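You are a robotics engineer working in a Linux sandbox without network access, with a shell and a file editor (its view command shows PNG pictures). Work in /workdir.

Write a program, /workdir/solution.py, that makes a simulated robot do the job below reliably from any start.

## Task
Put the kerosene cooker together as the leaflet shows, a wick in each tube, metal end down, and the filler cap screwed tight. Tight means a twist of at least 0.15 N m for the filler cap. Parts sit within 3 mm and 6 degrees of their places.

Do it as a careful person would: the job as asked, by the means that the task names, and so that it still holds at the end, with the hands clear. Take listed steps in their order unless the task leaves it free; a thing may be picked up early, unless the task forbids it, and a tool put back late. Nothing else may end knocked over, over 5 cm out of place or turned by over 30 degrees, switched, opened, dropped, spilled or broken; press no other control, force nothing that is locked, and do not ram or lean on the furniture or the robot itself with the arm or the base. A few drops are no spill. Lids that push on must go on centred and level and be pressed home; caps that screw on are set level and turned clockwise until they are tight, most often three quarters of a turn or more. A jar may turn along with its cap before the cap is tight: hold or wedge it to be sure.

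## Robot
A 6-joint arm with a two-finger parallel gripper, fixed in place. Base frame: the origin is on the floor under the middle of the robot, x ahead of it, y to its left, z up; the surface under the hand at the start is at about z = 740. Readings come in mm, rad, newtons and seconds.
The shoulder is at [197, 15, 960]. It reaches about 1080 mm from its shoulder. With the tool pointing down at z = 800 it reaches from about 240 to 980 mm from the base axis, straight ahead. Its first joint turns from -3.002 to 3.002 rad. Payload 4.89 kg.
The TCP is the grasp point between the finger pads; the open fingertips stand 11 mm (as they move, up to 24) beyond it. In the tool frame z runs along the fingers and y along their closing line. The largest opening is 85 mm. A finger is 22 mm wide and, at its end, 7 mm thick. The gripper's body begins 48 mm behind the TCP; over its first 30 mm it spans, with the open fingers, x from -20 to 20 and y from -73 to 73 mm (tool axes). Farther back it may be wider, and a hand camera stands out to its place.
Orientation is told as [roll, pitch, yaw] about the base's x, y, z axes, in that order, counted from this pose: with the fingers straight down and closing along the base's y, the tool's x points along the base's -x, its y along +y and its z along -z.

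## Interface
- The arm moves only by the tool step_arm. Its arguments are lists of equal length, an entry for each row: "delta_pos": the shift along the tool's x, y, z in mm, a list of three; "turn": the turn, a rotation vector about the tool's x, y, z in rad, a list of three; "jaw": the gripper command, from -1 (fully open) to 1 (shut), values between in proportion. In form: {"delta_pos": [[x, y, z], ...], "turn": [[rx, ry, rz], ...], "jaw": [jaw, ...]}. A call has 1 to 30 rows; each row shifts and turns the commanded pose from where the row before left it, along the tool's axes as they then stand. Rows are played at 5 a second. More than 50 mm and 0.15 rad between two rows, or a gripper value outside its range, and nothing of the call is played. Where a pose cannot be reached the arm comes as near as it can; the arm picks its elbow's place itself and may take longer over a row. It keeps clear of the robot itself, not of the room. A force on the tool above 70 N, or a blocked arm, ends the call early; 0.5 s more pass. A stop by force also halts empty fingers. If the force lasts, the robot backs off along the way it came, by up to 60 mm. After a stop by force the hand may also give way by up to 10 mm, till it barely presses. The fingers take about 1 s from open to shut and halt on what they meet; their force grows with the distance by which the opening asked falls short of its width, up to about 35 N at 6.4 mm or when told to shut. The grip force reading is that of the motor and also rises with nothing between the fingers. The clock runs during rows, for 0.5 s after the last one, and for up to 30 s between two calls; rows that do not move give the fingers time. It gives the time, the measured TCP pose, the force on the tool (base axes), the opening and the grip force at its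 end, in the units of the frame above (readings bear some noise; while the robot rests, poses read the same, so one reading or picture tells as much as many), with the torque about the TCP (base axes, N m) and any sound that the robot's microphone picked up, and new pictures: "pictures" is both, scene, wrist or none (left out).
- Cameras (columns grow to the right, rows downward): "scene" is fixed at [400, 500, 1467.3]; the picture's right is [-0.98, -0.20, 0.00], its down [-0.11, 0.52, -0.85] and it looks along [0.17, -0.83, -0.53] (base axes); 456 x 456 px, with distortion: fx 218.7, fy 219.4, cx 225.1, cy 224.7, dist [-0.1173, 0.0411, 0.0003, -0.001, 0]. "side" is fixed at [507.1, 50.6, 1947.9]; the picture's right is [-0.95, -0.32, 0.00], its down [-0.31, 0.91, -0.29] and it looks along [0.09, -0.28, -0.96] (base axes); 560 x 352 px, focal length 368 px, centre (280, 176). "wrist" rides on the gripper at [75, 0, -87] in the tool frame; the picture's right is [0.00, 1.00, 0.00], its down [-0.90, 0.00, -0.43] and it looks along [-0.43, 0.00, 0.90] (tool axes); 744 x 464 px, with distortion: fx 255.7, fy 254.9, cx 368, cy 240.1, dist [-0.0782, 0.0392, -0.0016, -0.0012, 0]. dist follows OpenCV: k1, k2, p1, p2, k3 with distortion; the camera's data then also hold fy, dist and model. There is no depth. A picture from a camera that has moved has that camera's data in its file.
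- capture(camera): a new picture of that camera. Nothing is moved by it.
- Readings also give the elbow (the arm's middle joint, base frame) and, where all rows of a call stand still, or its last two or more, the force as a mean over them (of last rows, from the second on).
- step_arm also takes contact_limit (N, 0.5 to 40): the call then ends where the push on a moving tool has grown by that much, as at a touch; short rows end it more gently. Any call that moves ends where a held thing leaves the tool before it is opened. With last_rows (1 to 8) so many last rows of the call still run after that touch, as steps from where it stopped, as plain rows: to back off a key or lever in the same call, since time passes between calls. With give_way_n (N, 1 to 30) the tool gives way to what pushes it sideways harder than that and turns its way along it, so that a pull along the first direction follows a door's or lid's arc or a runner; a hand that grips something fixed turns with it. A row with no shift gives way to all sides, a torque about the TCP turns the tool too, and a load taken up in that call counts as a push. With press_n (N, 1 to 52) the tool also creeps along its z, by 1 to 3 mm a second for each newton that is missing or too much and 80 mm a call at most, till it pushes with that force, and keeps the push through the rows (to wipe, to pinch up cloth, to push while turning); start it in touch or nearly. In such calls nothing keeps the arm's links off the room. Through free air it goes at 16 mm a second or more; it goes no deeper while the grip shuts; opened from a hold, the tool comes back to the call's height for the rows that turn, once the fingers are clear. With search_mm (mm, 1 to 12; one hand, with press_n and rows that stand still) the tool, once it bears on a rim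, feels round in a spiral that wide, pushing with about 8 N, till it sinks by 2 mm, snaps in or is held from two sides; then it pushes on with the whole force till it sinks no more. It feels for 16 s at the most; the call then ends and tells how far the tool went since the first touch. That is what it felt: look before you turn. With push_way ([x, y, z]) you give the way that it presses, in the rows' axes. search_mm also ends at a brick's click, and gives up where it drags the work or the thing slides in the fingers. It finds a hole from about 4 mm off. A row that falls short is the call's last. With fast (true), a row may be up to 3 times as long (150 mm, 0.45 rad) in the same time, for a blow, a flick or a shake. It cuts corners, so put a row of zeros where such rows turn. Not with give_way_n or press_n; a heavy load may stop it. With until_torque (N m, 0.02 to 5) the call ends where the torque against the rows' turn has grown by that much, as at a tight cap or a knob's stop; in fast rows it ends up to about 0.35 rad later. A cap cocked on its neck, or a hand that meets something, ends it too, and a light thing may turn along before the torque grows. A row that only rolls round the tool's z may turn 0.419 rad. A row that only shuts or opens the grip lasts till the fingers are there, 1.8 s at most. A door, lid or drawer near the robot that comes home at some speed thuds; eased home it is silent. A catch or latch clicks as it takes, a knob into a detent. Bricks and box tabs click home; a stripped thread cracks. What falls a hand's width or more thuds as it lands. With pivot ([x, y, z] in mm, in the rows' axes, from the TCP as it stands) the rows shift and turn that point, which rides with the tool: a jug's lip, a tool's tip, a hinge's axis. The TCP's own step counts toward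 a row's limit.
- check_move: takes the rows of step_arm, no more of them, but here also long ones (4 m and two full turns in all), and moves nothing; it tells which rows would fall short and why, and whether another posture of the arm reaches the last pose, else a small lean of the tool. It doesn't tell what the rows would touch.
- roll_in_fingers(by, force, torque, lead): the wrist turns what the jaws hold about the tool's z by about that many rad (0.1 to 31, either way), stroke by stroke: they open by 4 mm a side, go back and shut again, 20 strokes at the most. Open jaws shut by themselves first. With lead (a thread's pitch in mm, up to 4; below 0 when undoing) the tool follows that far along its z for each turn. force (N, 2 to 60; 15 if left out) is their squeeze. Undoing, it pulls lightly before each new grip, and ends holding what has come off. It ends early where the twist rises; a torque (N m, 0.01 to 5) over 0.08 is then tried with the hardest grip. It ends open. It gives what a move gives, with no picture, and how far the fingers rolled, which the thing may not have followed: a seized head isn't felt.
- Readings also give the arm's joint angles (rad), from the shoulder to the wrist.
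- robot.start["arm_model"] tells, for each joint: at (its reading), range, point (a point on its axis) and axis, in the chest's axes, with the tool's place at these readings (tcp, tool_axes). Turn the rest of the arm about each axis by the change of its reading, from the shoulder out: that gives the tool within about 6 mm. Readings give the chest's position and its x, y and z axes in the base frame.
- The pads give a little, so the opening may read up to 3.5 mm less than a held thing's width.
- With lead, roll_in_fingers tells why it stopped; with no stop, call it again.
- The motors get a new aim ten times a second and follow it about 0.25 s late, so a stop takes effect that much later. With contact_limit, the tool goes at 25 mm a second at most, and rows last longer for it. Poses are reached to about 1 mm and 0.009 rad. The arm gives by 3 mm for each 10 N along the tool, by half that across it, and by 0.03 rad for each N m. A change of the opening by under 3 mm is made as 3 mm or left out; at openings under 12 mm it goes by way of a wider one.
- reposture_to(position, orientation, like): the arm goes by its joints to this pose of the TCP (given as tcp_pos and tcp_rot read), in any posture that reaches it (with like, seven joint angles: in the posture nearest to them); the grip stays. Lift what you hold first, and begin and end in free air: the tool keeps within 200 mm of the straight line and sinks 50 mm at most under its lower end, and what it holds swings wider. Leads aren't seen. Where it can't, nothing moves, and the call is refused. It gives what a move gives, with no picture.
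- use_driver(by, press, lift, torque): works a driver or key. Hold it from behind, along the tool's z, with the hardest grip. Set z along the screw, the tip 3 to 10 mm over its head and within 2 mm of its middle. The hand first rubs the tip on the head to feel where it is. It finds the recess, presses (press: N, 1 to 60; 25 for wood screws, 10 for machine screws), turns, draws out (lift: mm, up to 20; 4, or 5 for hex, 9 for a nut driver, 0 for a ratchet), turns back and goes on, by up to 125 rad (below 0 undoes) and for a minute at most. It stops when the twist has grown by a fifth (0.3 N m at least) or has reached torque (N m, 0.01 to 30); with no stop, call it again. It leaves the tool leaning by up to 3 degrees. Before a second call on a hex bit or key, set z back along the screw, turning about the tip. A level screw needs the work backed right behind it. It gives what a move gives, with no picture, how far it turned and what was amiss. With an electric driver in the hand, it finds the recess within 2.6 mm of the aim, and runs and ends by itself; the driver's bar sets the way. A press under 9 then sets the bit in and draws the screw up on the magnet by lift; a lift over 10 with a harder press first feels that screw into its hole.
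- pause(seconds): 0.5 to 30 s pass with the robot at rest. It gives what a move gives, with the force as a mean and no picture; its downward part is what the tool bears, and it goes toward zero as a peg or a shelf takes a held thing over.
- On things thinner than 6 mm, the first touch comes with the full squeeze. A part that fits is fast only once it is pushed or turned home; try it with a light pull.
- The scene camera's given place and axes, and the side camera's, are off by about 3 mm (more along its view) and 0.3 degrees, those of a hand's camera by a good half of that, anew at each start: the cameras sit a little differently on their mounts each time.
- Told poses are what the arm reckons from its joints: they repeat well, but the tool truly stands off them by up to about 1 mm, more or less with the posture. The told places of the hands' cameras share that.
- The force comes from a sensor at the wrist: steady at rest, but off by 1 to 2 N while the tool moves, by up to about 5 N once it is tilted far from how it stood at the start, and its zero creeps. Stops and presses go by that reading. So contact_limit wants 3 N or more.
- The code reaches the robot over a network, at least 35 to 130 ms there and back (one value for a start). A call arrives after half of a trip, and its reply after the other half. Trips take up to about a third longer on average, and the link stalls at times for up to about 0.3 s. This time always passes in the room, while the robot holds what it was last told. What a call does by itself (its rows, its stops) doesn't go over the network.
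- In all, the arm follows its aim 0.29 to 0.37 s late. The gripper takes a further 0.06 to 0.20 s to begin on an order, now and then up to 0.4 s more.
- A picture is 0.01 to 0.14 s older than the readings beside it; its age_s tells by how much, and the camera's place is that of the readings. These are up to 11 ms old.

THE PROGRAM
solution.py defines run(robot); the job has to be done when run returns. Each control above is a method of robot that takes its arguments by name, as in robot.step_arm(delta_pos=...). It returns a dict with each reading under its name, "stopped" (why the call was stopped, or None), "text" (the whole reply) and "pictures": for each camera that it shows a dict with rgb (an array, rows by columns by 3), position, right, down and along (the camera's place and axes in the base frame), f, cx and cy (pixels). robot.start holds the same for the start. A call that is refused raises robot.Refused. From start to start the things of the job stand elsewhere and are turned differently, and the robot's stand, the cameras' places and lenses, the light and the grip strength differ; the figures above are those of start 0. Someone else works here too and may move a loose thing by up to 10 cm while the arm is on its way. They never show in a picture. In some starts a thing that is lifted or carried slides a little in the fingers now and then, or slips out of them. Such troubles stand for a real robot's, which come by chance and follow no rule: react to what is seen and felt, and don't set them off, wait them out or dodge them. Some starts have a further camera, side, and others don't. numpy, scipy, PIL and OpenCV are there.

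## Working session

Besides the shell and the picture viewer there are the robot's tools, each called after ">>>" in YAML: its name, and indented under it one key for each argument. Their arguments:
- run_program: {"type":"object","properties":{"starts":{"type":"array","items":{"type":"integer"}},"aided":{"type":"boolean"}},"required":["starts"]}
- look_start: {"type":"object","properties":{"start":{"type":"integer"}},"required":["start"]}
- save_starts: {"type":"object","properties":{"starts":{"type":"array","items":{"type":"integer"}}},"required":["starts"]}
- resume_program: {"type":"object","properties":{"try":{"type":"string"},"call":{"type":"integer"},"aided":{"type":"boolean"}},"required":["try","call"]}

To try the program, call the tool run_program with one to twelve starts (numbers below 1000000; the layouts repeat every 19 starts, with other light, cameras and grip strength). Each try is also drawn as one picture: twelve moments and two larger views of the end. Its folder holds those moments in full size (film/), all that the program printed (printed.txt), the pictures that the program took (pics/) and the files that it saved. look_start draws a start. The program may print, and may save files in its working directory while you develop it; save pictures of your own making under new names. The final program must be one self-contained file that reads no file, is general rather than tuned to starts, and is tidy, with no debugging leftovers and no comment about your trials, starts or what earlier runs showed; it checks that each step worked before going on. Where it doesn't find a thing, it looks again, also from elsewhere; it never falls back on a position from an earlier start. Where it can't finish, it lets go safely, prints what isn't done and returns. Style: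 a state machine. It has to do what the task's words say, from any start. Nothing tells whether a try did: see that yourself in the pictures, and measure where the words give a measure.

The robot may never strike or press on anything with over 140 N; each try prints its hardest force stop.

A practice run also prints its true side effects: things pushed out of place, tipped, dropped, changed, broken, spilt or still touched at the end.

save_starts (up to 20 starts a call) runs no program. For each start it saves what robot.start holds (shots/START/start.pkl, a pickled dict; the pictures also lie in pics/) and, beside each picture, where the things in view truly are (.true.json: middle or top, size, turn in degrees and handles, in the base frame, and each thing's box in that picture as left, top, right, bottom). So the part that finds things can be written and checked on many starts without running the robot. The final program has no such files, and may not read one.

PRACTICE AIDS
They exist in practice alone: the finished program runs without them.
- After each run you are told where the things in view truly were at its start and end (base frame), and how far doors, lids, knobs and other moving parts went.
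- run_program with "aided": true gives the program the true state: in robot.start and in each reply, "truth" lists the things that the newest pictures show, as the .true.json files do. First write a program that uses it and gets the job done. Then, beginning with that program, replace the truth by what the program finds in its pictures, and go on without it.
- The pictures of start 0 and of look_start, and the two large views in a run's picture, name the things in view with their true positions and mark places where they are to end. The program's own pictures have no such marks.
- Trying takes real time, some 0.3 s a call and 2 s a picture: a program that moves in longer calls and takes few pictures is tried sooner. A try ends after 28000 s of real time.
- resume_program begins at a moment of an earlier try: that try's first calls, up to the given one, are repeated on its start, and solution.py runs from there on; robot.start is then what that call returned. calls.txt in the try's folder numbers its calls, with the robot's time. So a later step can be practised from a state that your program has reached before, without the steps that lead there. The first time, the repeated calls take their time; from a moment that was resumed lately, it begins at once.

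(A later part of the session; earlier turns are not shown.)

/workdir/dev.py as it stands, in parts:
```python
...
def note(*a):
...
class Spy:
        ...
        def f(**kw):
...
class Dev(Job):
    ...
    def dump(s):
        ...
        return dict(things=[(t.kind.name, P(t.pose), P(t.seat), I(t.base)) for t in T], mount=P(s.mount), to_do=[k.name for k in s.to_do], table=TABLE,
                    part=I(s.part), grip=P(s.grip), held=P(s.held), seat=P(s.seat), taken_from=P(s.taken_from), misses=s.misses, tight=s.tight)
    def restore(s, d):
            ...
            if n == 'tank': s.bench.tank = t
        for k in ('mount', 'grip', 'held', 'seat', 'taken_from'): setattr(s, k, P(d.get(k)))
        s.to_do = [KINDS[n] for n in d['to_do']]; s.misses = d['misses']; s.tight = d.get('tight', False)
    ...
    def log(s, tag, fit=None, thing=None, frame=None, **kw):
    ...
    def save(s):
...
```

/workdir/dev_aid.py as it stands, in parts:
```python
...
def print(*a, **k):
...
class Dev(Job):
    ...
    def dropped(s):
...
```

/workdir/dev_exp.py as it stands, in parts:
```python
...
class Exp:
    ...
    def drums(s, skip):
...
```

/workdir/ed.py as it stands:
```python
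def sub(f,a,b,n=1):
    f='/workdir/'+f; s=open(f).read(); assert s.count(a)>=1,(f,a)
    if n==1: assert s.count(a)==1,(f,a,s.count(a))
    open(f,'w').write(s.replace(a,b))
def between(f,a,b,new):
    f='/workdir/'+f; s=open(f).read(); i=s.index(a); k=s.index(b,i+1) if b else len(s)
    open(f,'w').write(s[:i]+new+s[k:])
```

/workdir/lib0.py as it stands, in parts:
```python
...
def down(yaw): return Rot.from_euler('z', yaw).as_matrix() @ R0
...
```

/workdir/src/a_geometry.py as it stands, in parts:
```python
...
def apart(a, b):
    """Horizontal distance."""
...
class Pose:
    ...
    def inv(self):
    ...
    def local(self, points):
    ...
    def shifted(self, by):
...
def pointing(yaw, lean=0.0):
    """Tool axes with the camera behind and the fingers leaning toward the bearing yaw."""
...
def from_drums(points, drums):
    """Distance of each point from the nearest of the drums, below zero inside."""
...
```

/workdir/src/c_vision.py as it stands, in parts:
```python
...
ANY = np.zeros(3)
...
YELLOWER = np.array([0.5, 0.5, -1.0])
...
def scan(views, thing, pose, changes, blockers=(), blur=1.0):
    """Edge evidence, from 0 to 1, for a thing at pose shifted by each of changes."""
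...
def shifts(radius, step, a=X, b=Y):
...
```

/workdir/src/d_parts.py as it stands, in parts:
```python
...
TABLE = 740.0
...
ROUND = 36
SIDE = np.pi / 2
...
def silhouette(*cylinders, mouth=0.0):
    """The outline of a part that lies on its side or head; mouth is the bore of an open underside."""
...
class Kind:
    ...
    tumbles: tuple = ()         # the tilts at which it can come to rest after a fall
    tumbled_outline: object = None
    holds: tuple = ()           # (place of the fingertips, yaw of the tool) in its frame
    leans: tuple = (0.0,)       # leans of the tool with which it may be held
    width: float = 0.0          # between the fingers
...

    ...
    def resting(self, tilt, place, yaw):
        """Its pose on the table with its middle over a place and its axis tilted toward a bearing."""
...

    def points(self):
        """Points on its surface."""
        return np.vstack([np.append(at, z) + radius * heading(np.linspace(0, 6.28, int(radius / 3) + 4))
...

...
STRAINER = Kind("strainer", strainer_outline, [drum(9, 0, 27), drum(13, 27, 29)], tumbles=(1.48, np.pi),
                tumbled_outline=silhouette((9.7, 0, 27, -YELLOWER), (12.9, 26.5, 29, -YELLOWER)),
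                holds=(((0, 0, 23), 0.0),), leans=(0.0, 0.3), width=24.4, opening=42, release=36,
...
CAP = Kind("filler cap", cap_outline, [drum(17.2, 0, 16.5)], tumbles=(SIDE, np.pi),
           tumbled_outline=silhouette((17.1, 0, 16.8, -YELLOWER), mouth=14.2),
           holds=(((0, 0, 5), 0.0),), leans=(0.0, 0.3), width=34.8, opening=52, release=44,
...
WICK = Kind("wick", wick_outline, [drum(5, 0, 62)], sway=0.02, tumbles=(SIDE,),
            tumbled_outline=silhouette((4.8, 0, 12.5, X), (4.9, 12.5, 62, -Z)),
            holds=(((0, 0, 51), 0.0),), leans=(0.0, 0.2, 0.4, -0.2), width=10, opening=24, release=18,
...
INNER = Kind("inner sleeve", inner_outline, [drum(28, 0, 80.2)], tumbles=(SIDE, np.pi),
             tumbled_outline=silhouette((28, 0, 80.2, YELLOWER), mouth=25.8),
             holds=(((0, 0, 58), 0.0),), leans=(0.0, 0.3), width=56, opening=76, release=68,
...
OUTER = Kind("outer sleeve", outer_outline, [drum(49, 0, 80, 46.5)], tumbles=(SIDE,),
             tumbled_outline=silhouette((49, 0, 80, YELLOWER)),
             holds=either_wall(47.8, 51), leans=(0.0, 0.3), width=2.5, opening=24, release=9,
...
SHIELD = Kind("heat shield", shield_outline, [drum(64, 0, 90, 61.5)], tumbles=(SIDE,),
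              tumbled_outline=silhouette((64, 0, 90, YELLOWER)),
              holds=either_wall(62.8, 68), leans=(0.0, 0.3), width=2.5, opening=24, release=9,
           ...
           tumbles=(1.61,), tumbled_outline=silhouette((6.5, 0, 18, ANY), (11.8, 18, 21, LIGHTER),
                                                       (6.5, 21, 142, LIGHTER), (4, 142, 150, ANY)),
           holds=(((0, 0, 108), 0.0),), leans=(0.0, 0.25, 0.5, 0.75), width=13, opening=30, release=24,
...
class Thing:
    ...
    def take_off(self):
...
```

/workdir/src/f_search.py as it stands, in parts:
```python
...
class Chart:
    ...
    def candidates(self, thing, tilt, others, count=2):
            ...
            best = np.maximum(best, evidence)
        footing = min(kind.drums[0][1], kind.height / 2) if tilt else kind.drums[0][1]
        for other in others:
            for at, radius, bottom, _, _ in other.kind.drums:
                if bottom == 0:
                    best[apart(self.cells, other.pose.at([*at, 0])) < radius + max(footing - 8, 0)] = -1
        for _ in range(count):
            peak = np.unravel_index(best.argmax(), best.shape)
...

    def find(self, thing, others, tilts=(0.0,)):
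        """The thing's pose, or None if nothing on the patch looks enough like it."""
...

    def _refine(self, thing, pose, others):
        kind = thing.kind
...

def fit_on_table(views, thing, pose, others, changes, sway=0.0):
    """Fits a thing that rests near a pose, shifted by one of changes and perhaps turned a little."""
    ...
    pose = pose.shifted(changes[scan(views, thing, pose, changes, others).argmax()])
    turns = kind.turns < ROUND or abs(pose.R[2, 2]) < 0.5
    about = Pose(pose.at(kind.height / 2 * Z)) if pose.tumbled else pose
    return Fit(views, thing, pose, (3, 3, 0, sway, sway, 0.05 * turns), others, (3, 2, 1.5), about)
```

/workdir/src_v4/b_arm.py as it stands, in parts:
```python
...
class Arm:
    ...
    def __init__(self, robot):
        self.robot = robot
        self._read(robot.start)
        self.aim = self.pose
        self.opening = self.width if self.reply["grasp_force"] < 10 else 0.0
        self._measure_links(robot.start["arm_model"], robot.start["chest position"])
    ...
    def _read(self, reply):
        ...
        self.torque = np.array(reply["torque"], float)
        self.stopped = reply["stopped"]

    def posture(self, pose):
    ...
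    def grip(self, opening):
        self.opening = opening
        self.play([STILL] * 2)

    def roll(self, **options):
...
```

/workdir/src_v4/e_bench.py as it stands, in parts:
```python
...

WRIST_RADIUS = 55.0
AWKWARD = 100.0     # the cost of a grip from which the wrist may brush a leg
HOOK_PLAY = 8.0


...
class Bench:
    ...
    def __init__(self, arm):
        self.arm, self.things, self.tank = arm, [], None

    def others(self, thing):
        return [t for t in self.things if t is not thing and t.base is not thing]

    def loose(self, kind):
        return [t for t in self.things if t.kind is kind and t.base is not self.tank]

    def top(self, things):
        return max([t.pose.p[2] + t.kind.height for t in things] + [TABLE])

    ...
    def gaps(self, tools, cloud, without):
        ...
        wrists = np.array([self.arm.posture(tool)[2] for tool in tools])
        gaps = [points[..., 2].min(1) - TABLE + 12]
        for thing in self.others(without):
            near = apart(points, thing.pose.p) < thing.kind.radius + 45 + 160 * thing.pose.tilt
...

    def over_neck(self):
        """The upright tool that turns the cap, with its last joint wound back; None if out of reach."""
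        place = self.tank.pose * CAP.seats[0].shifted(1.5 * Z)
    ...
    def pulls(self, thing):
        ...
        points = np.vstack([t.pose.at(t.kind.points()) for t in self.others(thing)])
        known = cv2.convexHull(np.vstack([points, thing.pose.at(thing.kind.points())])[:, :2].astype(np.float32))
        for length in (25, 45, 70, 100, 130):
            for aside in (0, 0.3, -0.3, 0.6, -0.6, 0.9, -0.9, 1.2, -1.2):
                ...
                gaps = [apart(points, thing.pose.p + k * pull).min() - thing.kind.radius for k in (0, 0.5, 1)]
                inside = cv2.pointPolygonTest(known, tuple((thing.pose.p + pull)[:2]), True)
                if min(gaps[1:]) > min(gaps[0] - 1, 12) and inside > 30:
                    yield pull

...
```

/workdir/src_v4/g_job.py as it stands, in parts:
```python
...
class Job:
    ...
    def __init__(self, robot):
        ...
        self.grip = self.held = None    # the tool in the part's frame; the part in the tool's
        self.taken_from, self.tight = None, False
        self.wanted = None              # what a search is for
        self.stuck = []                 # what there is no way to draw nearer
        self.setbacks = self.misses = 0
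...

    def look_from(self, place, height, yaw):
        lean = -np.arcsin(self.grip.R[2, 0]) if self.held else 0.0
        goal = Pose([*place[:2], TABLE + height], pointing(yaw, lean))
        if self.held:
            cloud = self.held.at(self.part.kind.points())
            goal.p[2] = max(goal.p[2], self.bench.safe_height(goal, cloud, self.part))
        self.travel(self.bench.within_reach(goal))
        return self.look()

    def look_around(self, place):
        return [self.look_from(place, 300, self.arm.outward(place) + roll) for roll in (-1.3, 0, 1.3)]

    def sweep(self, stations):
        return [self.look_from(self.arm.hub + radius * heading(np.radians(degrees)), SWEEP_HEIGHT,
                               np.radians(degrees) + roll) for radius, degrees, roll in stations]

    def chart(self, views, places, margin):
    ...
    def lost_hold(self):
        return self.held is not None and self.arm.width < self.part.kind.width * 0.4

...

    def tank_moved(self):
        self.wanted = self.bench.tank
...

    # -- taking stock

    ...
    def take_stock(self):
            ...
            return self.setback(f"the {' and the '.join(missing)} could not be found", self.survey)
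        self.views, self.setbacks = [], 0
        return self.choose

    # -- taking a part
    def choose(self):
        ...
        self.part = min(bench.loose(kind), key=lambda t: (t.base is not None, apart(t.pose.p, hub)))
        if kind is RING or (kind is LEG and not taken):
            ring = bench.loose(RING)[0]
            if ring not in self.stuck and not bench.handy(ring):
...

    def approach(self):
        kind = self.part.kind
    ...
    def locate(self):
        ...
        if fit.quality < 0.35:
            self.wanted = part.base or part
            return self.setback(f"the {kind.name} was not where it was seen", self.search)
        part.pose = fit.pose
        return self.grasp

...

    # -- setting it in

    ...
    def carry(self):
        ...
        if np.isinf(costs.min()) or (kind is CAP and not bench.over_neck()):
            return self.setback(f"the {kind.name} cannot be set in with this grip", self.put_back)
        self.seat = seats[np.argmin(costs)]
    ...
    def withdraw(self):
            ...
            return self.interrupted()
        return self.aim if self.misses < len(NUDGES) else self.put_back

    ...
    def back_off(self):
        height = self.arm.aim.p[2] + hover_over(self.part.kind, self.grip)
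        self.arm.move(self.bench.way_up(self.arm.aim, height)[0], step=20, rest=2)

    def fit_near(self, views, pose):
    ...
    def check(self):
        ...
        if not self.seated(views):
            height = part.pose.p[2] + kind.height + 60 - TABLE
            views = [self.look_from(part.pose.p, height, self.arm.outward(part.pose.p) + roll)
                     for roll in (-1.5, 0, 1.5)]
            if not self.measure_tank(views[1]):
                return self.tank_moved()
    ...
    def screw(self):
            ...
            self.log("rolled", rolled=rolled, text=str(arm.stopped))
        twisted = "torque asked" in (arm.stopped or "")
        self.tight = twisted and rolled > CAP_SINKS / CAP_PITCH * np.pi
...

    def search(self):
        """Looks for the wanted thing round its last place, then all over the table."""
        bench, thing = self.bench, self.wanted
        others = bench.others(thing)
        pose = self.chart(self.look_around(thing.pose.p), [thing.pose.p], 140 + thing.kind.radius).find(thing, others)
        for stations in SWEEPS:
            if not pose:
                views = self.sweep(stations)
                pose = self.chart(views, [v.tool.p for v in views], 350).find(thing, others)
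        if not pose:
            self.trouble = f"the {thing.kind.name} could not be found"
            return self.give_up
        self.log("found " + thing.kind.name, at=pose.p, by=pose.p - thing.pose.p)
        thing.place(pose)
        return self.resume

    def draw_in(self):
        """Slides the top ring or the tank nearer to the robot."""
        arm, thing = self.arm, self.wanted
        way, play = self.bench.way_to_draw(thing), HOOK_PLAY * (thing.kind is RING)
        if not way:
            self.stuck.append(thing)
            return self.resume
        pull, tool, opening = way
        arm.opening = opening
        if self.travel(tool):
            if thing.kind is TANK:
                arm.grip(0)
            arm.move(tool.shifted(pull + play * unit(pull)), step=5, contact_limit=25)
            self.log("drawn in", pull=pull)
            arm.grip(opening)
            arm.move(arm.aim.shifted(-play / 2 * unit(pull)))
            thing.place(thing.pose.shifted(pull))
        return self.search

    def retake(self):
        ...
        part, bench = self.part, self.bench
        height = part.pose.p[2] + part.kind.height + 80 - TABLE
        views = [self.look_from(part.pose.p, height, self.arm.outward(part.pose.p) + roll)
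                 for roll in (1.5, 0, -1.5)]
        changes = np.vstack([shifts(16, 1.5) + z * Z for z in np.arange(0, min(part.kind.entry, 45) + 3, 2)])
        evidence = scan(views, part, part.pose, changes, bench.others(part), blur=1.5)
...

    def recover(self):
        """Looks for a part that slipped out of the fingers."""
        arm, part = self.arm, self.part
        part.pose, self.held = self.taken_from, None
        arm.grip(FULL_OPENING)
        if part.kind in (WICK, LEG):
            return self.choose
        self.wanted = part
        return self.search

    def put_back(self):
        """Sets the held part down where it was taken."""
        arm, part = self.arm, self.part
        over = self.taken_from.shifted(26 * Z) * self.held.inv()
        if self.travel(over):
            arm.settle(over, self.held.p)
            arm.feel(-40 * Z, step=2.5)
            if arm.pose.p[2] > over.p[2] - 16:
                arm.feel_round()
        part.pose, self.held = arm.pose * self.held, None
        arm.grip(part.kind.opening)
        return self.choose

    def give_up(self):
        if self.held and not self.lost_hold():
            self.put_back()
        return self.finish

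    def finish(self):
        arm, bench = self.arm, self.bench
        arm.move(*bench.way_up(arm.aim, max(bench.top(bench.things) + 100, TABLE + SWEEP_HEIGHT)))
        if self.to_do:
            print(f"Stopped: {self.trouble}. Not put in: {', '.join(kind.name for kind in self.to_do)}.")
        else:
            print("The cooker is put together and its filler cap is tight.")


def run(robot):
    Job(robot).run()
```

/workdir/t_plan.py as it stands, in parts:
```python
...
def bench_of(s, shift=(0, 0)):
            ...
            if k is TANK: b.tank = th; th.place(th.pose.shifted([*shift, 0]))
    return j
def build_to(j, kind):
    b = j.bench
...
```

```bash
cd /workdir
python3 - <<'E'
from ed import *
# ---- arm: sticky slip flag
sub('src/b_arm.py', """        self.robot = robot
        self._read(robot.start)
""", """        self.robot = robot
        self.let_slip = False
        self._read(robot.start)
""")
sub('src/b_arm.py', """        self.stopped = reply["stopped"]
""", """        self.stopped = reply["stopped"] or ""
        self.let_slip |= "left the tool" in self.stopped
""")
sub('src/b_arm.py', """        self.opening = opening
        self.play([STILL] * 2)
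""", """        self.opening, self.let_slip = opening, False
        self.play([STILL] * 2)
""")
sub('src/g_job.py', 'twisted = "torque asked" in (arm.stopped or "")', 'twisted = "torque asked" in arm.stopped')
sub('src/g_job.py', "return self.held is not None and self.arm.width < self.part.kind.width * 0.4",
    "return self.held is not None and (self.arm.let_slip or self.arm.width < self.part.kind.width * 0.4)")

# ---- parts
sub('src/d_parts.py', """    tumbled_outline: object = None
""", """    tumbled_outline: object = None
    pinch: tuple = ()           # where it is held to be stood up again
""")
sub('src/d_parts.py', '''    def points(self):
''', '''    def turning_grips(self, tilt):
        """Grips on the fallen part, each with the tilt at which it can be set down.

        The tool leans one way to take it and the other way to set it down, which gives it
        a quarter turn; an upright tool only moves it to a better place.
        """
        flipped, pinch = tilt > 2.5, np.array(self.pinch, float)
        if flipped:
            pinch[2] = self.height - pinch[2]
        turned = self.tumbles[0] if flipped else 0.0
        ways = [(turned, 0.0, 0.62 - SIDE), (turned, 0.0, 0.78 - SIDE), (turned, np.pi, 0.62)]
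        if not pinch[1]:
            ways += [(tilt, 0.0, 0.0), (tilt, np.pi, 0.0)]
        for new_tilt, yaw, lean in ways:
            rests = [self.resting(t, np.zeros(3), 0.0) for t in (tilt, new_tilt)]
            axes = rests[0].R.T @ pointing(yaw, lean)
            tips = (pinch if lean or flipped else self.height / 2 * Z) + 9 * axes[:, 2]
            for rest in rests:
                corner = rest.at(tips)[2] - 11 * abs(rest.R[2] @ axes[:, 0])
                tips = tips + max(TABLE + 1.5 - corner, 0) * rest.R[2]
            yield Pose(tips - axes[:, 2] * tip_reach(self.width), axes), new_tilt

    def points(self):
''')
sub('src/d_parts.py', "silhouette((9.7, 0, 27, -YELLOWER), (12.9, 26.5, 29, -YELLOWER)),", "silhouette((8.5, 0, 27, -YELLOWER), (12.9, 26.5, 29, -YELLOWER)), pinch=(0, 0, 22),")
sub('src/d_parts.py', "mouth=14.2),", "mouth=14.2), pinch=(0, 0, 8),")
sub('src/d_parts.py', "(4.9, 12.5, 62, -Z)),", "(4.9, 12.5, 62, -Z)), pinch=(0, 0, 48),")
sub('src/d_parts.py', "mouth=25.8),", "mouth=25.8), pinch=(0, 0, 56),")
sub('src/d_parts.py', "silhouette((49, 0, 80, YELLOWER)),", "silhouette((49, 0, 80, YELLOWER)), pinch=(0, 47.8, 74),")
sub('src/d_parts.py', "silhouette((64, 0, 90, YELLOWER)),", "silhouette((64, 0, 90, YELLOWER)), pinch=(0, 62.8, 84),")
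sub('src/d_parts.py', "(4, 142, 150, ANY)),", "(4, 142, 150, ANY)), pinch=(0, 0, 84),")

# ---- bench
sub('src/e_bench.py', "WRIST_RADIUS = 55.0\n", "WRIST_RADIUS = 55.0\nSTANDOFF = 45.0     # from this far off, a leaning hand goes for a fallen part along its fingers\n")
sub('src/e_bench.py', "HOOK_PLAY = 8.0\n", "CRAMPED = 700.0     # the cost of a move that would touch something\nHOOK_PLAY = 8.0\n")
sub('src/e_bench.py', """        self.arm, self.things, self.tank = arm, [], None
""", """        self.arm, self.things, self.tank = arm, [], None
        self.ground = None      # the outline of where things stood: there the table is sure to be

    def mark_ground(self):
        points = np.vstack([t.pose.at(t.kind.points()) for t in self.things])
        self.ground = cv2.convexHull(points[:, :2].astype(np.float32))

    def on_ground(self, place):
        return cv2.pointPolygonTest(self.ground, tuple(place[:2]), True) > 30
""")
sub('src/e_bench.py', """        gaps = [points[..., 2].min(1) - TABLE + 12]
""", """        gaps = [np.minimum((points[..., 2] + 12 * (cloud[:, 2] > -30)).min(1),
                           wrists[..., 2].min(1) - WRIST_RADIUS) - TABLE]
""")
sub('src/e_bench.py', """        known = cv2.convexHull(np.vstack([points, thing.pose.at(thing.kind.points())])[:, :2].astype(np.float32))
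""", "")
sub('src/e_bench.py', """                inside = cv2.pointPolygonTest(known, tuple((thing.pose.p + pull)[:2]), True)
                if min(gaps[1:]) > min(gaps[0] - 1, 12) and inside > 30:
""", """                if min(gaps[1:]) > min(gaps[0] - 1, 12) and self.on_ground(thing.pose.p + pull):
""")
sub('src/e_bench.py', '''    def over_neck(self):
''', '''    def free_places(self, part, count=5):
        """Some places on the table with much room round them, at a handy distance."""
        places = np.array([p for p in [*self.arm.hub[:2], TABLE] + shifts(850, 25) if self.on_ground(p)])
        merit = np.min([apart(places, t.middle) - t.kind.radius for t in self.others(part)], axis=0)
        merit -= 0.2 * np.abs(apart(places, self.arm.hub) - 620)
        for _ in range(count):
            place = places[merit.argmax()]
            merit[apart(places, place) < 80] = -np.inf
            yield place

    def turning_costs(self, part, poses, grip):
        """How awkward it is to come and go along the fingers to a grip on a part at these poses."""
        hand, costs = hand_points(part.kind.opening), np.full(len(poses), np.inf)
        for k, pose in enumerate(poses):
            tools = [pose * grip * Pose(-back * Z) for back in (0, STANDOFF)]
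            if all(self.arm.reaches(tool.shifted(20 * Z)) for tool in tools):
                tools += [tools[1].shifted(rise * Z) for rise in (40, 90)]
                gaps = self.gaps(tools, np.vstack([hand, grip.local(part.kind.points())]), part)
                costs[k] = (np.maximum(20 - gaps.min(0), 0) ** 2).sum() + 6 * self.arm.posture(tools[0])[1] ** 2
        return costs

    def way_to_turn(self, part):
        """The next step in standing a fallen part up: its pose for it, the grip, and its pose after."""
        kind, tilt, yaws = part.kind, part.pose.tilt, np.arange(8) * np.pi / 4
        poses = [kind.resting(tilt, part.middle, yaw) for yaw in yaws] if tilt > 2.5 else [part.pose]
        places, best = list(self.free_places(part)), (CRAMPED, None)
        for grip, new_tilt in kind.turning_grips(tilt):
            take = self.turning_costs(part, poses, grip) + 150 * (new_tilt == tilt)
            if take.min() < best[0]:
                rests = [kind.resting(new_tilt, place, yaw) for place in places for yaw in yaws]
                put = take.min() + self.turning_costs(part, rests, grip)
                if new_tilt:
                    put += np.min([self.turning_costs(part, rests, again)
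                                   for again, last in kind.turning_grips(new_tilt) if last < new_tilt], axis=0)
                if put.min() < best[0]:
                    best = put.min(), (poses[take.argmin()], grip, rests[put.argmin()])
        self.cost = best[0]
        return best[1]

    def over_neck(self):
''')

# ---- search
between('src/f_search.py', "        footing = min(", "        for _ in range(count):", """        footing = min(kind.drums[0][1], kind.height / 2) if tilt else kind.drums[0][1]
        for other in others:
            for at, radius, bottom, _, bore in other.kind.drums:
                if bottom == 0 and (footing > 20 or not bore):
                    best[apart(self.cells, other.pose.at([*at, 0])) < radius + max(footing - 8, 0)] = -1
""")
between('src/f_search.py', "    def find(self", "    def _refine", '''    def leads(self, thing, others, tilts=(0.0,)):
        """Pairs of likeness and pose for the places where the thing may be, the likeliest first."""
        fits = [(evidence, self._refine(thing, pose, others))
                for tilt in tilts for evidence, pose in self.candidates(thing, tilt, others)]
        leads, middle = [], thing.kind.height / 2 * Z
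        for evidence, fit in sorted(fits, key=lambda pair: -pair[0] * pair[1].quality):
            if all(apart(fit.pose.at(middle), pose.at(middle)) > 15 for _, pose in leads):
                leads.append((evidence * fit.quality, fit.pose))
        return leads

    def find(self, thing, others):
        """The upright thing's pose, or None if nothing on the patch looks enough like it."""
        likeness, pose = self.leads(thing, others)[0]
        return pose if likeness > thing.kind.likeness else None

''')
open('/workdir/src/f_search.py','a').write('''

def how_it_lies(views, thing, lead, others):
    """The best fit among all the ways in which a part can rest at about the place of a lead."""
    kind, middle = thing.kind, lead.at(thing.kind.height / 2 * Z)
    changes = shifts(6 + min(kind.radius, 20), 1.5)
    fits = [fit_on_table(views, thing, lead, others, shifts(6, 1), kind.sway * (not lead.tumbled))]
    for tilt in (0.0,) + kind.tumbles:
        yaws = np.arange(0, 2 * np.pi, 0.3) + lead.yaw if 0 < tilt < np.pi else [0.0]
        poses = [kind.resting(tilt, middle, yaw) for yaw in yaws]
        poses.sort(key=lambda pose: -scan(views, thing, pose, changes[::3], others, blur=2.0).max())
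        fits += [fit_on_table(views, thing, pose, others, changes) for pose in poses[:3]]
    thing.fits = fits
    return max(fits, key=lambda fit: fit.quality + 0.05 * (fit is fits[0]))
''')

# ---- job
sub('src/g_job.py', """        self.taken_from, self.tight = None, False
        self.wanted = None              # what a search is for
""", """        self.rest = None                # where the part can be set down
        self.turning = False            # whether the grip is one to stand a fallen part up
        self.tight = False
        self.wanted, self.leads, self.searches = None, [], 0
""")
between('src/g_job.py', "    def look_from(", "    def sweep(", '''    def look_from(self, place, height, yaw):
        """A picture from that height over a place, or from as much higher as things demand."""
        bench, lean = self.bench, -np.arcsin(self.arm.pose.R[2, 0]) if self.held else 0.0
        goal = Pose([*place[:2], TABLE + height], pointing(yaw, lean))
        if self.held:
            cloud = self.held.at(self.part.kind.points())
            goal.p[2] = max(goal.p[2], bench.safe_height(goal, cloud, self.part))
        while bench.gaps([bench.within_reach(goal)], hand_points(self.arm.width), self.part).min() < 15:
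            goal.p[2] += 15
        self.travel(bench.within_reach(goal))
        return self.look()

    def look_around(self, place, height=300):
        return [self.look_from(place, height, self.arm.outward(place) + roll) for roll in (-1.5, 0, 1.5)]

''')
between('src/g_job.py', "    def tank_moved(", "    # -- taking stock", '''    def seek(self, thing, *leads):
        """The state that starts a search for a thing, at the leads first."""
        self.wanted, self.leads, self.searches = thing, list(leads), 0
        return self.inspect

    def tank_moved(self):
        return self.setback("the tank was not where it was seen", self.seek(self.bench.tank))

    def interrupted(self):
        """The state after a move that did not come to its end."""
        if self.lost_hold():
            return self.setback(f"the {self.part.kind.name} slipped out", self.recover)
        return self.setback("the hand met something", self.seek(self.bench.tank))

    def resume(self):
        """The state to go on with after a search."""
        if self.held:
            return self.interrupted() if self.lost_hold() else self.set_down if self.turning else self.carry
        if self.part and self.part.base is self.bench.tank:
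            return self.check
        return self.choose if self.bench.ground is not None else self.survey

''')
sub('src/g_job.py', """        self.views, self.setbacks = [], 0
        return self.choose
""", """        bench.mark_ground()
        self.views, self.setbacks = [], 0
        return self.choose
""")
sub('src/g_job.py', """        if kind is RING or (kind is LEG and not taken):
""", """        self.turning = self.part.pose.tumbled
        if self.turning:
            return self.setback(f"the {kind.name} has fallen over", self.plan_turn)
        if kind is RING or (kind is LEG and not taken):
""")
between('src/g_job.py', "    def approach(self):", "    # -- setting it in", '''    def plan_turn(self):
        way = self.bench.way_to_turn(self.part)
        if not way:
            return self.give_up
        self.part.pose, self.grip, self.rest = way
        self.log("choose turn", cost=self.bench.cost, lean=-np.arcsin((way[0] * way[1]).R[2, 0]), tilts=np.degrees([way[0].tilt, way[2].tilt]), rest=way[2].p)
        return self.approach

    def stood_off(self, tool):
        """The tool's pose before it goes for a grip, and after it has let go."""
        if self.turning:
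            return tool * Pose(-STANDOFF * Z)
        return tool.shifted(hover_over(self.part.kind, self.grip) * Z)

    def approach(self):
        self.arm.opening = self.part.kind.opening
        return self.locate if self.travel(self.stood_off(self.part.pose * self.grip)) else self.interrupted()

    def locate(self):
        """Measures the part from right before the fingers."""
        part, kind = self.part, self.part.kind
        fit = fit_on_table([self.look()], part, part.pose, self.bench.others(part), shifts(7, 0.7))
        self.log("locate", fit=fit, thing=part)
        if fit.quality < 0.35:
            return self.setback(f"the {kind.name} was not where it was seen", self.seek(part.base or part))
        part.pose = fit.pose
        return self.grasp

    def grasp(self):
        arm, part, kind = self.arm, self.part, self.part.kind
        goal = part.pose * self.grip
        over = self.stood_off(goal)
        arm.move(over)
        arm.settle(over, tip_reach(kind.width) * Z)
        arm.feel(goal.p - over.p, 5)
        self.log("down", err=arm.pose.p - goal.p)
        if kind is RING or (self.turning and kind in (WICK, LEG)):
            # So little of it stands over the table that the fingertips have to touch that first.
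            arm.feel(-9 * Z, 3, step=1)
            self.log("table")
            arm.move(arm.aim.shifted(Z))
        if kind is RING:
            arm.grip(kind.width - 8)
        if np.linalg.norm(arm.pose.p - goal.p) < 6 and arm.width > kind.width - 4:
            arm.grip(0)
        self.log("shut")
        if not max(kind.width - (10 if self.turning else 4), 1) < arm.width < kind.width + 4:
            arm.grip(kind.opening)
            arm.move(over)
            return self.setback(f"the fingers missed the {kind.name}", self.seek(part.base or part))
        self.held = arm.pose.inv() * part.pose
        self.held.p[1] = self.grip.inv().p[1]
        self.rest, self.misses = self.rest if self.turning else part.pose, 0
        part.take_off()
        return self.resume if arm.move(arm.aim.shifted(24 * Z), step=8) else self.interrupted()

''')
sub('src/g_job.py', 'cannot be set in with this grip", self.put_back)', 'cannot be set in with this grip", self.set_down)')
sub('src/g_job.py', "len(NUDGES) else self.put_back", "len(NUDGES) else self.set_down")
sub('src/g_job.py', """        height = self.arm.aim.p[2] + hover_over(self.part.kind, self.grip)
        self.arm.move(self.bench.way_up(self.arm.aim, height)[0], step=20, rest=2)
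""", """        goal = self.stood_off(self.arm.aim)
        self.arm.move(goal if self.turning else self.bench.way_up(self.arm.aim, goal.p[2])[0], step=20, rest=2)
""")
sub('src/g_job.py', """            height = part.pose.p[2] + kind.height + 60 - TABLE
            views = [self.look_from(part.pose.p, height, self.arm.outward(part.pose.p) + roll)
                     for roll in (-1.5, 0, 1.5)]
""", """            views = self.look_around(part.pose.p, part.pose.p[2] + kind.height + 60 - TABLE)
""")
sub('src/g_job.py', """        height = part.pose.p[2] + part.kind.height + 80 - TABLE
        views = [self.look_from(part.pose.p, height, self.arm.outward(part.pose.p) + roll)
                 for roll in (1.5, 0, -1.5)]
""", """        views = self.look_around(part.pose.p, part.pose.p[2] + part.kind.height + 80 - TABLE)
""")
between('src/g_job.py', "    def search(self):", "    def draw_in(", '''    def search(self):
        """Looks for the wanted thing round its last place, and the next times all over the table."""
        thing, kind, others = self.wanted, self.wanted.kind, self.bench.others(self.wanted)
        if self.searches > len(SWEEPS):
            self.trouble = f"the {kind.name} could not be found"
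            return self.give_up
        if self.searches:
            views = self.sweep(SWEEPS[self.searches - 1])
            chart = self.chart(views, [v.tool.p for v in views], 350)
        else:
            chart = self.chart(self.look_around(thing.middle), [thing.middle], 200 + kind.radius)
        self.searches += 1
        leads = chart.leads(thing, others, (0.0,) + kind.tumbles)
        self.log("found leads", likeness=[l for l, _ in leads], tilts=[np.degrees(p.tilt) for _, p in leads])
        self.leads = [pose for likeness, pose in leads[:4] if likeness > kind.likeness / (4 if kind.tumbles else 1)]
        return self.inspect

    def inspect(self):
        """Follows the next lead; a part that may have fallen over gets a close look."""
        thing, kind = self.wanted, self.wanted.kind
        if not self.leads:
            return self.search
        thing.place(self.leads.pop(0))
        if kind.tumbles:
            top = thing.pose.at(kind.points())[:, 2].max()
            views = self.look_around(thing.middle, top + 45 - TABLE)
            fit = how_it_lies(views, thing, thing.pose, self.bench.others(thing))
            self.log("inspect " + " ".join("%.0f:%.2f" % (np.degrees(f.pose.tilt), f.quality) for f in thing.fits), fit=fit, thing=thing)
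            if fit.quality < 0.4:
                return self.inspect
            thing.place(fit.pose)
        self.log("found " + kind.name, at=thing.pose.p)
        return self.resume

''')
sub('src/g_job.py', """            thing.place(thing.pose.shifted(pull))
        return self.search
""", """            thing.place(thing.pose.shifted(pull))
        return self.seek(thing)
""")
sub('src/g_job.py', """            self.wanted = part
            return self.search
        part.pose = fit.pose
""", """            return self.seek(part)
        part.pose = fit.pose
""")
between('src/g_job.py', "    def recover(self):", "    def finish(", '''    def recover(self):
        """Looks for a part that slipped out of the fingers, first where it would have dropped."""
        part, tank = self.part, self.bench.tank
        part.pose, self.held = self.arm.pose * self.held, None
        self.arm.grip(part.kind.opening)
        if not self.turning and apart(part.pose.p, tank.pose.at(self.seat.p)) < 12:
            part.put_on(tank, self.seat)
            return self.retake
        return self.seek(part, self.rest) if apart(part.pose.p, self.rest.p) < 12 else self.seek(part)

    def set_down(self):
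        """Sets the held part down: turned if it had fallen over, else where it was taken."""
        self.lower_to_rest()
        return self.interrupted() if self.held else self.seek(self.part, self.rest)

    def lower_to_rest(self):
        arm = self.arm
        if not self.travel(self.rest.shifted(26 * Z) * self.held.inv()):
            return
        self.measure_hold(self.look())
        over = self.rest.shifted(26 * Z) * self.held.inv()
        arm.move(over)
        arm.settle(over, self.held.p)
        arm.feel(-40 * Z, step=2.5)
        self.log("set down", by=arm.pose.p - over.p)
        if arm.pose.p[2] > over.p[2] - 16 and not self.turning:
            arm.feel_round()
        if not self.lost_hold():
            self.part.pose, self.held = self.rest, None
            arm.grip(self.part.kind.opening)
            self.back_off()

    def give_up(self):
        if self.held and not self.lost_hold():
            self.lower_to_rest()
        return self.finish

''')
sub('src/f_search.py', '''def fit_on_table(views, thing, pose, others, changes, sway=0.0):''', '''def fit_on_table(views, thing, pose, others, changes):''')
sub('src/f_search.py', """    turns = kind.turns < ROUND or abs(pose.R[2, 2]) < 0.5
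    about = Pose(pose.at(kind.height / 2 * Z)) if pose.tumbled else pose
""", """    turns = kind.turns < ROUND or abs(pose.R[2, 2]) < 0.5
    about, sway = (Pose(pose.at(kind.height / 2 * Z)), 0.0) if pose.tumbled else (pose, kind.sway)
""")
sub('src/f_search.py', "shifts(6, 1), kind.sway * (not lead.tumbled))]", "shifts(6, 1))]")
sub('dev.py', "taken_from=P(s.taken_from)", "rest=P(s.rest), turning=s.turning, ground=s.bench.ground")
sub('dev.py', "'seat', 'taken_from'): setattr(s, k, P(d.get(k)))", "'seat', 'rest'): setattr(s, k, P(d.get(k)))\n        s.turning = d.get('turning', False); s.bench.ground = d.get('ground')\n        if s.bench.ground is None and T: s.bench.mark_ground()")
sub('t_plan.py', "    return j\n", "    b.mark_ground(); return j\n")
E
./build.sh dev.py; grep -n "taken_from\|put_back" src/*.py
cat > t_turn.py <<'E'
from t_plan import *
rng = np.random.default_rng(int(sys.argv[1]))
for s in range(0, 19, 2):
  for kind in (STRAINER, CAP, WICK, INNER, OUTER, LEG):
    j = bench_of(s); b = j.bench; build_to(j, kind)
    if not b.loose(kind): continue
    part = b.loose(kind)[0]; part.take_off(); tilt = kind.tumbles[rng.integers(len(kind.tumbles))]
    for _ in range(500):
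        t = rng.uniform(); c = t * part.pose.p + (1 - t) * b.tank.pose.p + np.r_[rng.normal(0, 60, 2), 0]
        pose = kind.resting(tilt, c, rng.uniform(0, 6.28))
        if b.on_ground(c) and min(from_drums(o.pose.local(pose.at(kind.points())), o.kind.drums).min() for o in b.others(part)) > 3 and apart(c, b.tank.pose.p) > 125: break
    gap = min(from_drums(o.pose.local(pose.at(kind.points())), o.kind.drums).min() for o in b.others(part))
    part.pose = pose; out = f'{s:2d} {kind.name[:6]:6s} {np.degrees(tilt):3.0f} gap {gap:3.0f} r {apart(c, j.arm.hub):.0f}'; t0 = time.process_time()
    for _ in range(5):
        way = b.way_to_turn(part)
        if not way: out += ' | NONE'; break
        out += f' | lean {-np.arcsin((way[0] * way[1]).R[2, 0]):.2f} -> {np.degrees(way[2].tilt):.0f} c{b.cost:.0f}'; part.pose = way[2]
        if not part.pose.tumbled: out += ' then %.0f' % b.choose_grip(part, kind.seats[-1])[0]; break
    print(out, '%.0fs' % (time.process_time() - t0))
E
python3 t_turn.py 0
```

```text
 0 strain 180 gap  56 r 708 | lean 0.00 -> 180 c355 | lean 0.00 -> 180 c355 | lean 0.00 -> 180 c355 | lean 0.00 -> 180 c355 | lean 0.00 -> 180 c355 19s
 0 filler 180 gap  32 r 606 | lean 0.62 -> 90 c211 | lean -0.95 -> 0 c161 then 250 4s
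 0 wick    90 gap  24 r 744 | lean -0.00 -> 90 c645 | lean 0.62 -> 0 c133 then 286 3s
 0 inner  180 gap  68 r 849 | lean -0.95 -> 90 c199 | lean -0.79 -> 0 c128 then 0 3s
 0 outer   90 gap  93 r 563 | lean -0.79 -> 0 c133 then 313 2s
 0 leg     92 gap  19 r 783 | lean 0.00 -> 92 c376 | lean 0.62 -> 0 c128 then 5 2s
 2 strain 180 gap  19 r 682 | lean -0.00 -> 180 c547 | lean -0.00 -> 180 c348 | lean -0.00 -> 180 c348 | lean -0.00 -> 180 c348 | lean -0.00 -> 180 c348 19s
 2 filler 180 gap  55 r 614 | lean -0.00 -> 180 c354 | lean -0.00 -> 180 c343 | lean -0.00 -> 180 c343 | lean -0.00 -> 180 c343 | lean -0.00 -> 180 c343 19s
 2 wick    90 gap  18 r 765 | lean -0.00 -> 90 c505 | lean 0.62 -> 0 c130 then 286 2s
 2 inner  180 gap  45 r 800 | lean -0.95 -> 90 c244 | lean 0.62 -> 0 c172 then 0 4s
 2 outer   90 gap  31 r 731 | NONE 0s
 2 leg     92 gap  24 r 727 | NONE 0s
 4 strain  85 gap  12 r 671 | NONE 0s
 4 filler  90 gap  49 r 713 | lean -0.00 -> 90 c354 | lean -0.95 -> 0 c131 then 250 2s
 4 wick    90 gap  42 r 821 | lean -0.00 -> 90 c348 | lean -0.79 -> 0 c130 then 286 3s
 4 inner   90 gap  38 r 659 | lean -0.00 -> 90 c351 | lean 0.62 -> 0 c129 then 0 2s
 4 outer   90 gap   5 r 591 | lean 0.62 -> 0 c345 then 313 2s
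 4 leg     92 gap  27 r 770 | NONE 0s
 6 strain  85 gap   9 r 633 | NONE 0s
 6 filler  90 gap  31 r 580 | NONE 2s
 6 wick    90 gap  54 r 710 | lean -0.00 -> 90 c407 | lean -0.79 -> 0 c134 then 286 3s
 6 inner   90 gap  61 r 728 | lean -0.00 -> 90 c347 | lean -0.79 -> 0 c129 then 0 2s
 6 outer   90 gap  63 r 516 | lean -0.95 -> 0 c131 then 313 2s
 6 leg     92 gap  35 r 921 | NONE 0s
 8 strain  85 gap  10 r 662 | NONE 0s
 8 filler 180 gap  33 r 646 | lean 0.62 -> 90 c252 | lean -0.79 -> 0 c337 then 253 5s
 8 wick    90 gap   3 r 801 | NONE 0s
 8 inner   90 gap  54 r 608 | lean -0.00 -> 90 c351 | lean -0.95 -> 0 c129 then 0 3s
 8 outer   90 gap  87 r 605 | lean -0.79 -> 0 c137 then 313 2s
 8 leg     92 gap   5 r 831 | NONE 0s
10 strain 180 gap  51 r 702 | lean 0.62 -> 85 c330 | lean 0.62 -> 0 c214 then 240 5s
10 filler 180 gap  15 r 744 | lean 0.00 -> 180 c393 | lean -0.95 -> 90 c250 | lean -0.79 -> 0 c338 then 250 9s
10 wick    90 gap  14 r 706 | lean -0.00 -> 90 c563 | lean -0.95 -> 0 c135 then 286 3s
10 inner  180 gap  15 r 757 | lean -0.95 -> 90 c227 | lean -0.79 -> 0 c128 then 0 3s
10 outer   90 gap  92 r 601 | lean -0.79 -> 0 c322 then 313 2s
10 leg     92 gap  34 r 820 | lean -0.00 -> 92 c392 | lean -0.79 -> 0 c158 then 4 2s
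12 strain  85 gap  17 r 635 | NONE 0s
12 filler  90 gap  34 r 740 | lean -0.95 -> 0 c605 then 252 1s
12 wick    90 gap  29 r 817 | lean -0.79 -> 0 c628 then 286 1s
12 inner   90 gap  76 r 802 | lean -0.79 -> 0 c134 then 0 1s
12 outer   90 gap  62 r 613 | NONE 0s
12 leg     92 gap  50 r 700 | lean 0.62 -> 0 c157 then 19 1s
14 strain 180 gap  24 r 567 | lean -0.00 -> 180 c511 | lean -0.00 -> 180 c346 | lean -0.00 -> 180 c346 | lean -0.00 -> 180 c346 | lean -0.00 -> 180 c346 18s
14 filler  90 gap  12 r 510 | lean 0.62 -> 0 c580 then 250 1s
14 wick    90 gap   5 r 714 | NONE 0s
14 inner  180 gap   9 r 682 | lean -0.95 -> 90 c307 | lean -0.79 -> 0 c128 then 0 3s
14 outer   90 gap  70 r 482 | lean -0.79 -> 0 c173 then 313 2s
14 leg     92 gap  16 r 750 | NONE 1s
16 strain 180 gap  51 r 651 | lean -0.95 -> 85 c290 | lean -0.95 -> 0 c157 then 240 5s
16 filler 180 gap  31 r 656 | lean 0.62 -> 90 c331 | lean 0.62 -> 0 c197 then 251 4s
16 wick    90 gap  35 r 842 | lean -0.00 -> 90 c347 | lean 0.62 -> 0 c139 then 286 3s
16 inner  180 gap  40 r 781 | lean 0.62 -> 90 c228 | lean -0.79 -> 0 c139 then 0 5s
16 outer   90 gap  55 r 639 | lean -0.95 -> 0 c133 then 313 2s
16 leg     92 gap  19 r 836 | lean 0.00 -> 92 c360 | lean 0.62 -> 0 c128 then 127 3s
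18 strain  85 gap  34 r 699 | NONE 0s
18 filler 180 gap  31 r 595 | lean -0.00 -> 180 c343 | lean -0.00 -> 180 c343 | lean -0.00 -> 180 c343 | lean -0.00 -> 180 c343 | lean -0.00 -> 180 c343 22s
18 wick    90 gap  35 r 821 | lean 0.62 -> 0 c318 then 286 4s
18 inner  180 gap  29 r 618 | lean -0.95 -> 90 c217 | lean -0.79 -> 0 c134 then 0 4s
18 outer   90 gap  60 r 556 | lean 0.62 -> 0 c128 then 313 2s
18 leg     92 gap  13 r 771 | lean 0.62 -> 0 c176 then 1 1s
```

```bash
cd /workdir; python3 - <<'E'
from ed import *
sub('src/e_bench.py', "CRAMPED = 700.0     # the cost of a move that would touch something\n", "")
between('src/e_bench.py', "                tools += [tools[1].shifted", "    def over_neck", '''                gaps = self.gaps(tools + [tools[1].shifted(rise * Z) for rise in (40, 90)], hand, part).min(0)
                if gaps.min() > 0:
                    costs[k] = (np.maximum(20 - gaps, 0) ** 2).sum() + 6 * self.arm.posture(tools[0])[1] ** 2
        return costs

    def way_to_turn(self, part):
        """The next step in standing a fallen part up: its pose for it, the grip, and its pose after."""
        kind, tilt, yaws = part.kind, part.pose.tilt, np.arange(8) * np.pi / 4
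        poses = [kind.resting(tilt, part.middle, yaw) for yaw in yaws] if tilt > 2.5 else [part.pose]
        places, best = list(self.free_places(part)), (np.inf, None)
        for grip, new_tilt in kind.turning_grips(tilt):
            take = self.turning_costs(part, poses, grip) + 400 * (new_tilt == tilt)
            if take.min() < best[0]:
                rests = [kind.resting(new_tilt, place, yaw) for place in places for yaw in yaws]
                put = take.min() + self.turning_costs(part, rests, grip)
                if new_tilt:
                    put += np.min([self.turning_costs(part, rests, again)
                                   for again, last in kind.turning_grips(new_tilt) if last < new_tilt], axis=0)
                if put.min() < best[0]:
                    best = put.min(), (poses[take.argmin()], grip, rests[put.argmin()])
        self.cost = best[0]
        return best[1]

''')
E
./build.sh dev.py; python3 t_turn.py 0 | cut -c1-150
```

```text
 0 strain 180 gap  56 r 708 | lean 0.00 -> 180 c413 | lean -0.95 -> 85 c389 | lean -0.79 -> 0 c45 then 240 6s
 0 filler 180 gap  32 r 606 | lean 0.62 -> 90 c61 | lean -0.95 -> 0 c65 then 250 4s
 0 wick    90 gap  24 r 744 | lean -0.00 -> 90 c818 | lean 0.62 -> 0 c44 then 286 3s
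 0 inner  180 gap  68 r 849 | lean -0.95 -> 90 c7 | lean -0.79 -> 0 c0 then 0 2s
 0 outer   90 gap  93 r 563 | lean -0.79 -> 0 c5 then 313 2s
 0 leg     92 gap  19 r 783 | lean -0.00 -> 92 c508 | lean -0.79 -> 0 c36 then 5 2s
 2 strain 180 gap  19 r 682 | lean -0.00 -> 180 c605 | lean -0.00 -> 180 c406 | lean -0.00 -> 180 c406 | lean -0.00 -> 180 c406 | lean -0.00 -> 180 c4
 2 filler 180 gap  55 r 614 | lean 0.62 -> 90 c336 | lean -0.79 -> 0 c437 then 250 4s
 2 wick    90 gap  18 r 765 | lean -0.00 -> 90 c676 | lean 0.62 -> 0 c41 then 286 3s
 2 inner  180 gap  45 r 800 | lean -0.95 -> 90 c52 | lean 0.62 -> 0 c19 then 0 4s
 2 outer   90 gap  31 r 731 | NONE 0s
 2 leg     92 gap  24 r 727 | NONE 0s
 4 strain  85 gap  12 r 671 | NONE 0s
 4 filler  90 gap  49 r 713 | lean -0.00 -> 90 c422 | lean -0.95 -> 0 c35 then 250 2s
 4 wick    90 gap  42 r 821 | lean -0.00 -> 90 c521 | lean -0.79 -> 0 c41 then 286 3s
 4 inner   90 gap  38 r 659 | lean -0.00 -> 90 c409 | lean 0.62 -> 0 c1 then 0 2s
 4 outer   90 gap   5 r 591 | lean 0.62 -> 0 c1 then 313 2s
 4 leg     92 gap  27 r 770 | NONE 0s
 6 strain  85 gap   9 r 633 | NONE 0s
 6 filler  90 gap  31 r 580 | lean -0.00 -> 90 c798 | lean -0.79 -> 0 c237 then 250 3s
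 6 wick    90 gap  54 r 710 | lean -0.00 -> 90 c581 | lean -0.79 -> 0 c45 then 286 3s
 6 inner   90 gap  61 r 728 | lean -0.00 -> 90 c405 | lean -0.79 -> 0 c1 then 0 2s
 6 outer   90 gap  63 r 516 | lean -0.95 -> 0 c3 then 313 2s
 6 leg     92 gap  35 r 921 | NONE 0s
 8 strain  85 gap  10 r 662 | NONE 0s
 8 filler 180 gap  33 r 646 | lean 0.62 -> 90 c103 | lean -0.79 -> 0 c283 then 253 2s
 8 wick    90 gap   3 r 801 | NONE 0s
 8 inner   90 gap  54 r 608 | lean -0.79 -> 0 c235 then 0 1s
 8 outer   90 gap  87 r 605 | lean -0.79 -> 0 c9 then 313 2s
 8 leg     92 gap   5 r 831 | lean -0.00 -> 92 c851 | lean -0.79 -> 0 c36 then 128 3s
10 strain 180 gap  51 r 702 | lean 0.62 -> 85 c196 | lean 0.62 -> 0 c112 then 240 3s
10 filler 180 gap  15 r 744 | lean -0.79 -> 90 c447 | lean -0.79 -> 0 c284 then 250 3s
10 wick    90 gap  14 r 706 | lean -0.00 -> 90 c700 | lean -0.95 -> 0 c46 then 286 3s
10 inner  180 gap  15 r 757 | lean -0.95 -> 90 c7 | lean -0.79 -> 0 c0 then 0 2s
10 outer   90 gap  92 r 601 | lean -0.79 -> 0 c194 then 313 2s
10 leg     92 gap  34 r 820 | lean -0.00 -> 92 c523 | lean -0.79 -> 0 c36 then 4 2s
12 strain  85 gap  17 r 635 | NONE 0s
12 filler  90 gap  34 r 740 | NONE 0s
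12 wick    90 gap  29 r 817 | lean -0.79 -> 0 c539 then 286 2s
12 inner   90 gap  76 r 802 | lean -0.79 -> 0 c6 then 0 1s
12 outer   90 gap  62 r 613 | NONE 0s
12 leg     92 gap  50 r 700 | lean -0.79 -> 0 c40 then 19 1s
14 strain 180 gap  24 r 567 | lean -0.00 -> 180 c569 | lean -0.00 -> 180 c404 | lean -0.00 -> 180 c404 | lean -0.00 -> 180 c404 | lean -0.00 -> 180 c4
14 filler  90 gap  12 r 510 | NONE 0s
14 wick    90 gap   5 r 714 | NONE 0s
14 inner  180 gap   9 r 682 | lean -0.95 -> 90 c1 | lean -0.79 -> 0 c0 then 0 1s
14 outer   90 gap  70 r 482 | lean -0.79 -> 0 c45 then 313 2s
14 leg     92 gap  16 r 750 | NONE 0s
16 strain 180 gap  51 r 651 | lean -0.95 -> 85 c156 | lean -0.79 -> 0 c58 then 240 3s
16 filler 180 gap  31 r 656 | lean 0.62 -> 90 c177 | lean 0.62 -> 0 c100 then 251 3s
16 wick    90 gap  35 r 842 | lean -0.00 -> 90 c520 | lean 0.62 -> 0 c50 then 286 3s
16 inner  180 gap  40 r 781 | lean 0.62 -> 90 c36 | lean -0.79 -> 0 c11 then 0 3s
16 outer   90 gap  55 r 639 | lean -0.95 -> 0 c5 then 313 1s
16 leg     92 gap  19 r 836 | lean 0.00 -> 92 c520 | lean 0.62 -> 0 c35 then 127 3s
18 strain  85 gap  34 r 699 | NONE 0s
18 filler 180 gap  31 r 595 | lean -0.00 -> 180 c452 | lean -0.00 -> 180 c452 | lean -0.00 -> 180 c452 | lean -0.00 -> 180 c452 | lean -0.00 -> 180 c4
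18 wick    90 gap  35 r 821 | lean 0.62 -> 0 c229 then 286 2s
18 inner  180 gap  29 r 618 | lean -0.95 -> 90 c25 | lean -0.79 -> 0 c6 then 0 3s
18 outer   90 gap  60 r 556 | lean 0.62 -> 0 c0 then 313 2s
18 leg     92 gap  13 r 771 | lean 0.62 -> 0 c35 then 1 1s
```

```bash
cd /workdir; python3 - <<'E'
from ed import *
sub('src/e_bench.py', "+ 400 * (new_tilt == tilt)", "+ 900 * (new_tilt == tilt)")
sub('src/e_bench.py', """                    put += np.min([self.turning_costs(part, rests, again)
                                   for again, last in kind.turning_grips(new_tilt) if last < new_tilt], axis=0)
""", """                    onward = [self.turning_costs(part, rests, again)
                              for again, last in kind.turning_grips(new_tilt) if last < new_tilt]
                    put += np.min(onward, axis=0).clip(0, 300 if new_tilt < tilt else None)
""")
sub('src/e_bench.py', "if gaps.min() > 0:", "if gaps.min() > 1:")
E
cat > dev_drop.py <<'E'


class Drop(Dev):
    """Practice only: lets each part fall once on its way to the tank."""
    ORDER = [STRAINER, CAP, WICK, INNER, OUTER, LEG]
    def __init__(s, robot):
        Dev.__init__(s, robot); s.to_do = list(s.ORDER); s.fallen = []
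        s.rng = np.random.default_rng(int(abs(s.arm.pose.p[0]) * 977) % 100000)
    def choose(s):
        s.stuck = s.bench.loose(RING)
        return Dev.choose(s)
    def give_up(s):
        note('GAVE UP', s.trouble)
        if s.held and not s.lost_hold(): s.lower_to_rest()
        if s.part is None or s.part.base or not s.to_do: return s.finish
        s.held = None; s.bench.things.remove(s.part); s.part = None; s.to_do.pop(0); s.setbacks = 0
        return s.choose
    def screw(s):
        s.tight = True
        return s.tick_off
    def carry(s):
        arm, b, kind = s.arm, s.bench, s.part.kind
        if kind in s.fallen: return Dev.carry(s)
        s.fallen.append(kind)
        c = list(b.free_places(s.part))[s.rng.integers(3)]
        lean = s.rng.uniform(0.5, 0.9)
        tool = Pose(c + Z * 200, pointing(arm.outward(c) + s.rng.choice([-1.3, 1.3]) + s.rng.uniform(-.4, .4), -lean))
        low = (tool * s.held).at(kind.points())[:, 2].min()
        mid = (tool * s.held).at(kind.height / 2 * Z)
        tool = tool.shifted([*(c - mid)[:2], TABLE + (s.rng.uniform(70, 110) if kind in (CAP, STRAINER) else 25) - low])
        s.travel(tool); arm.grip(85 if kind not in (OUTER, SHIELD) else 60); arm.play([STILL] * 8); arm.let_slip = True
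        note('dropped', kind.name, 'at', c, 'lean %.2f' % lean)
        return s.interrupted()
def run(robot):
    j = Drop(robot)
    try: j.run()
    finally: j.save()
E
./build.sh dev.py; python3 t_turn.py 0 | grep -c NONE;  python3 t_turn.py 0 | grep "180 c.*180 c"; ./build.sh dev.py dev_drop.py
```

```text
16
```

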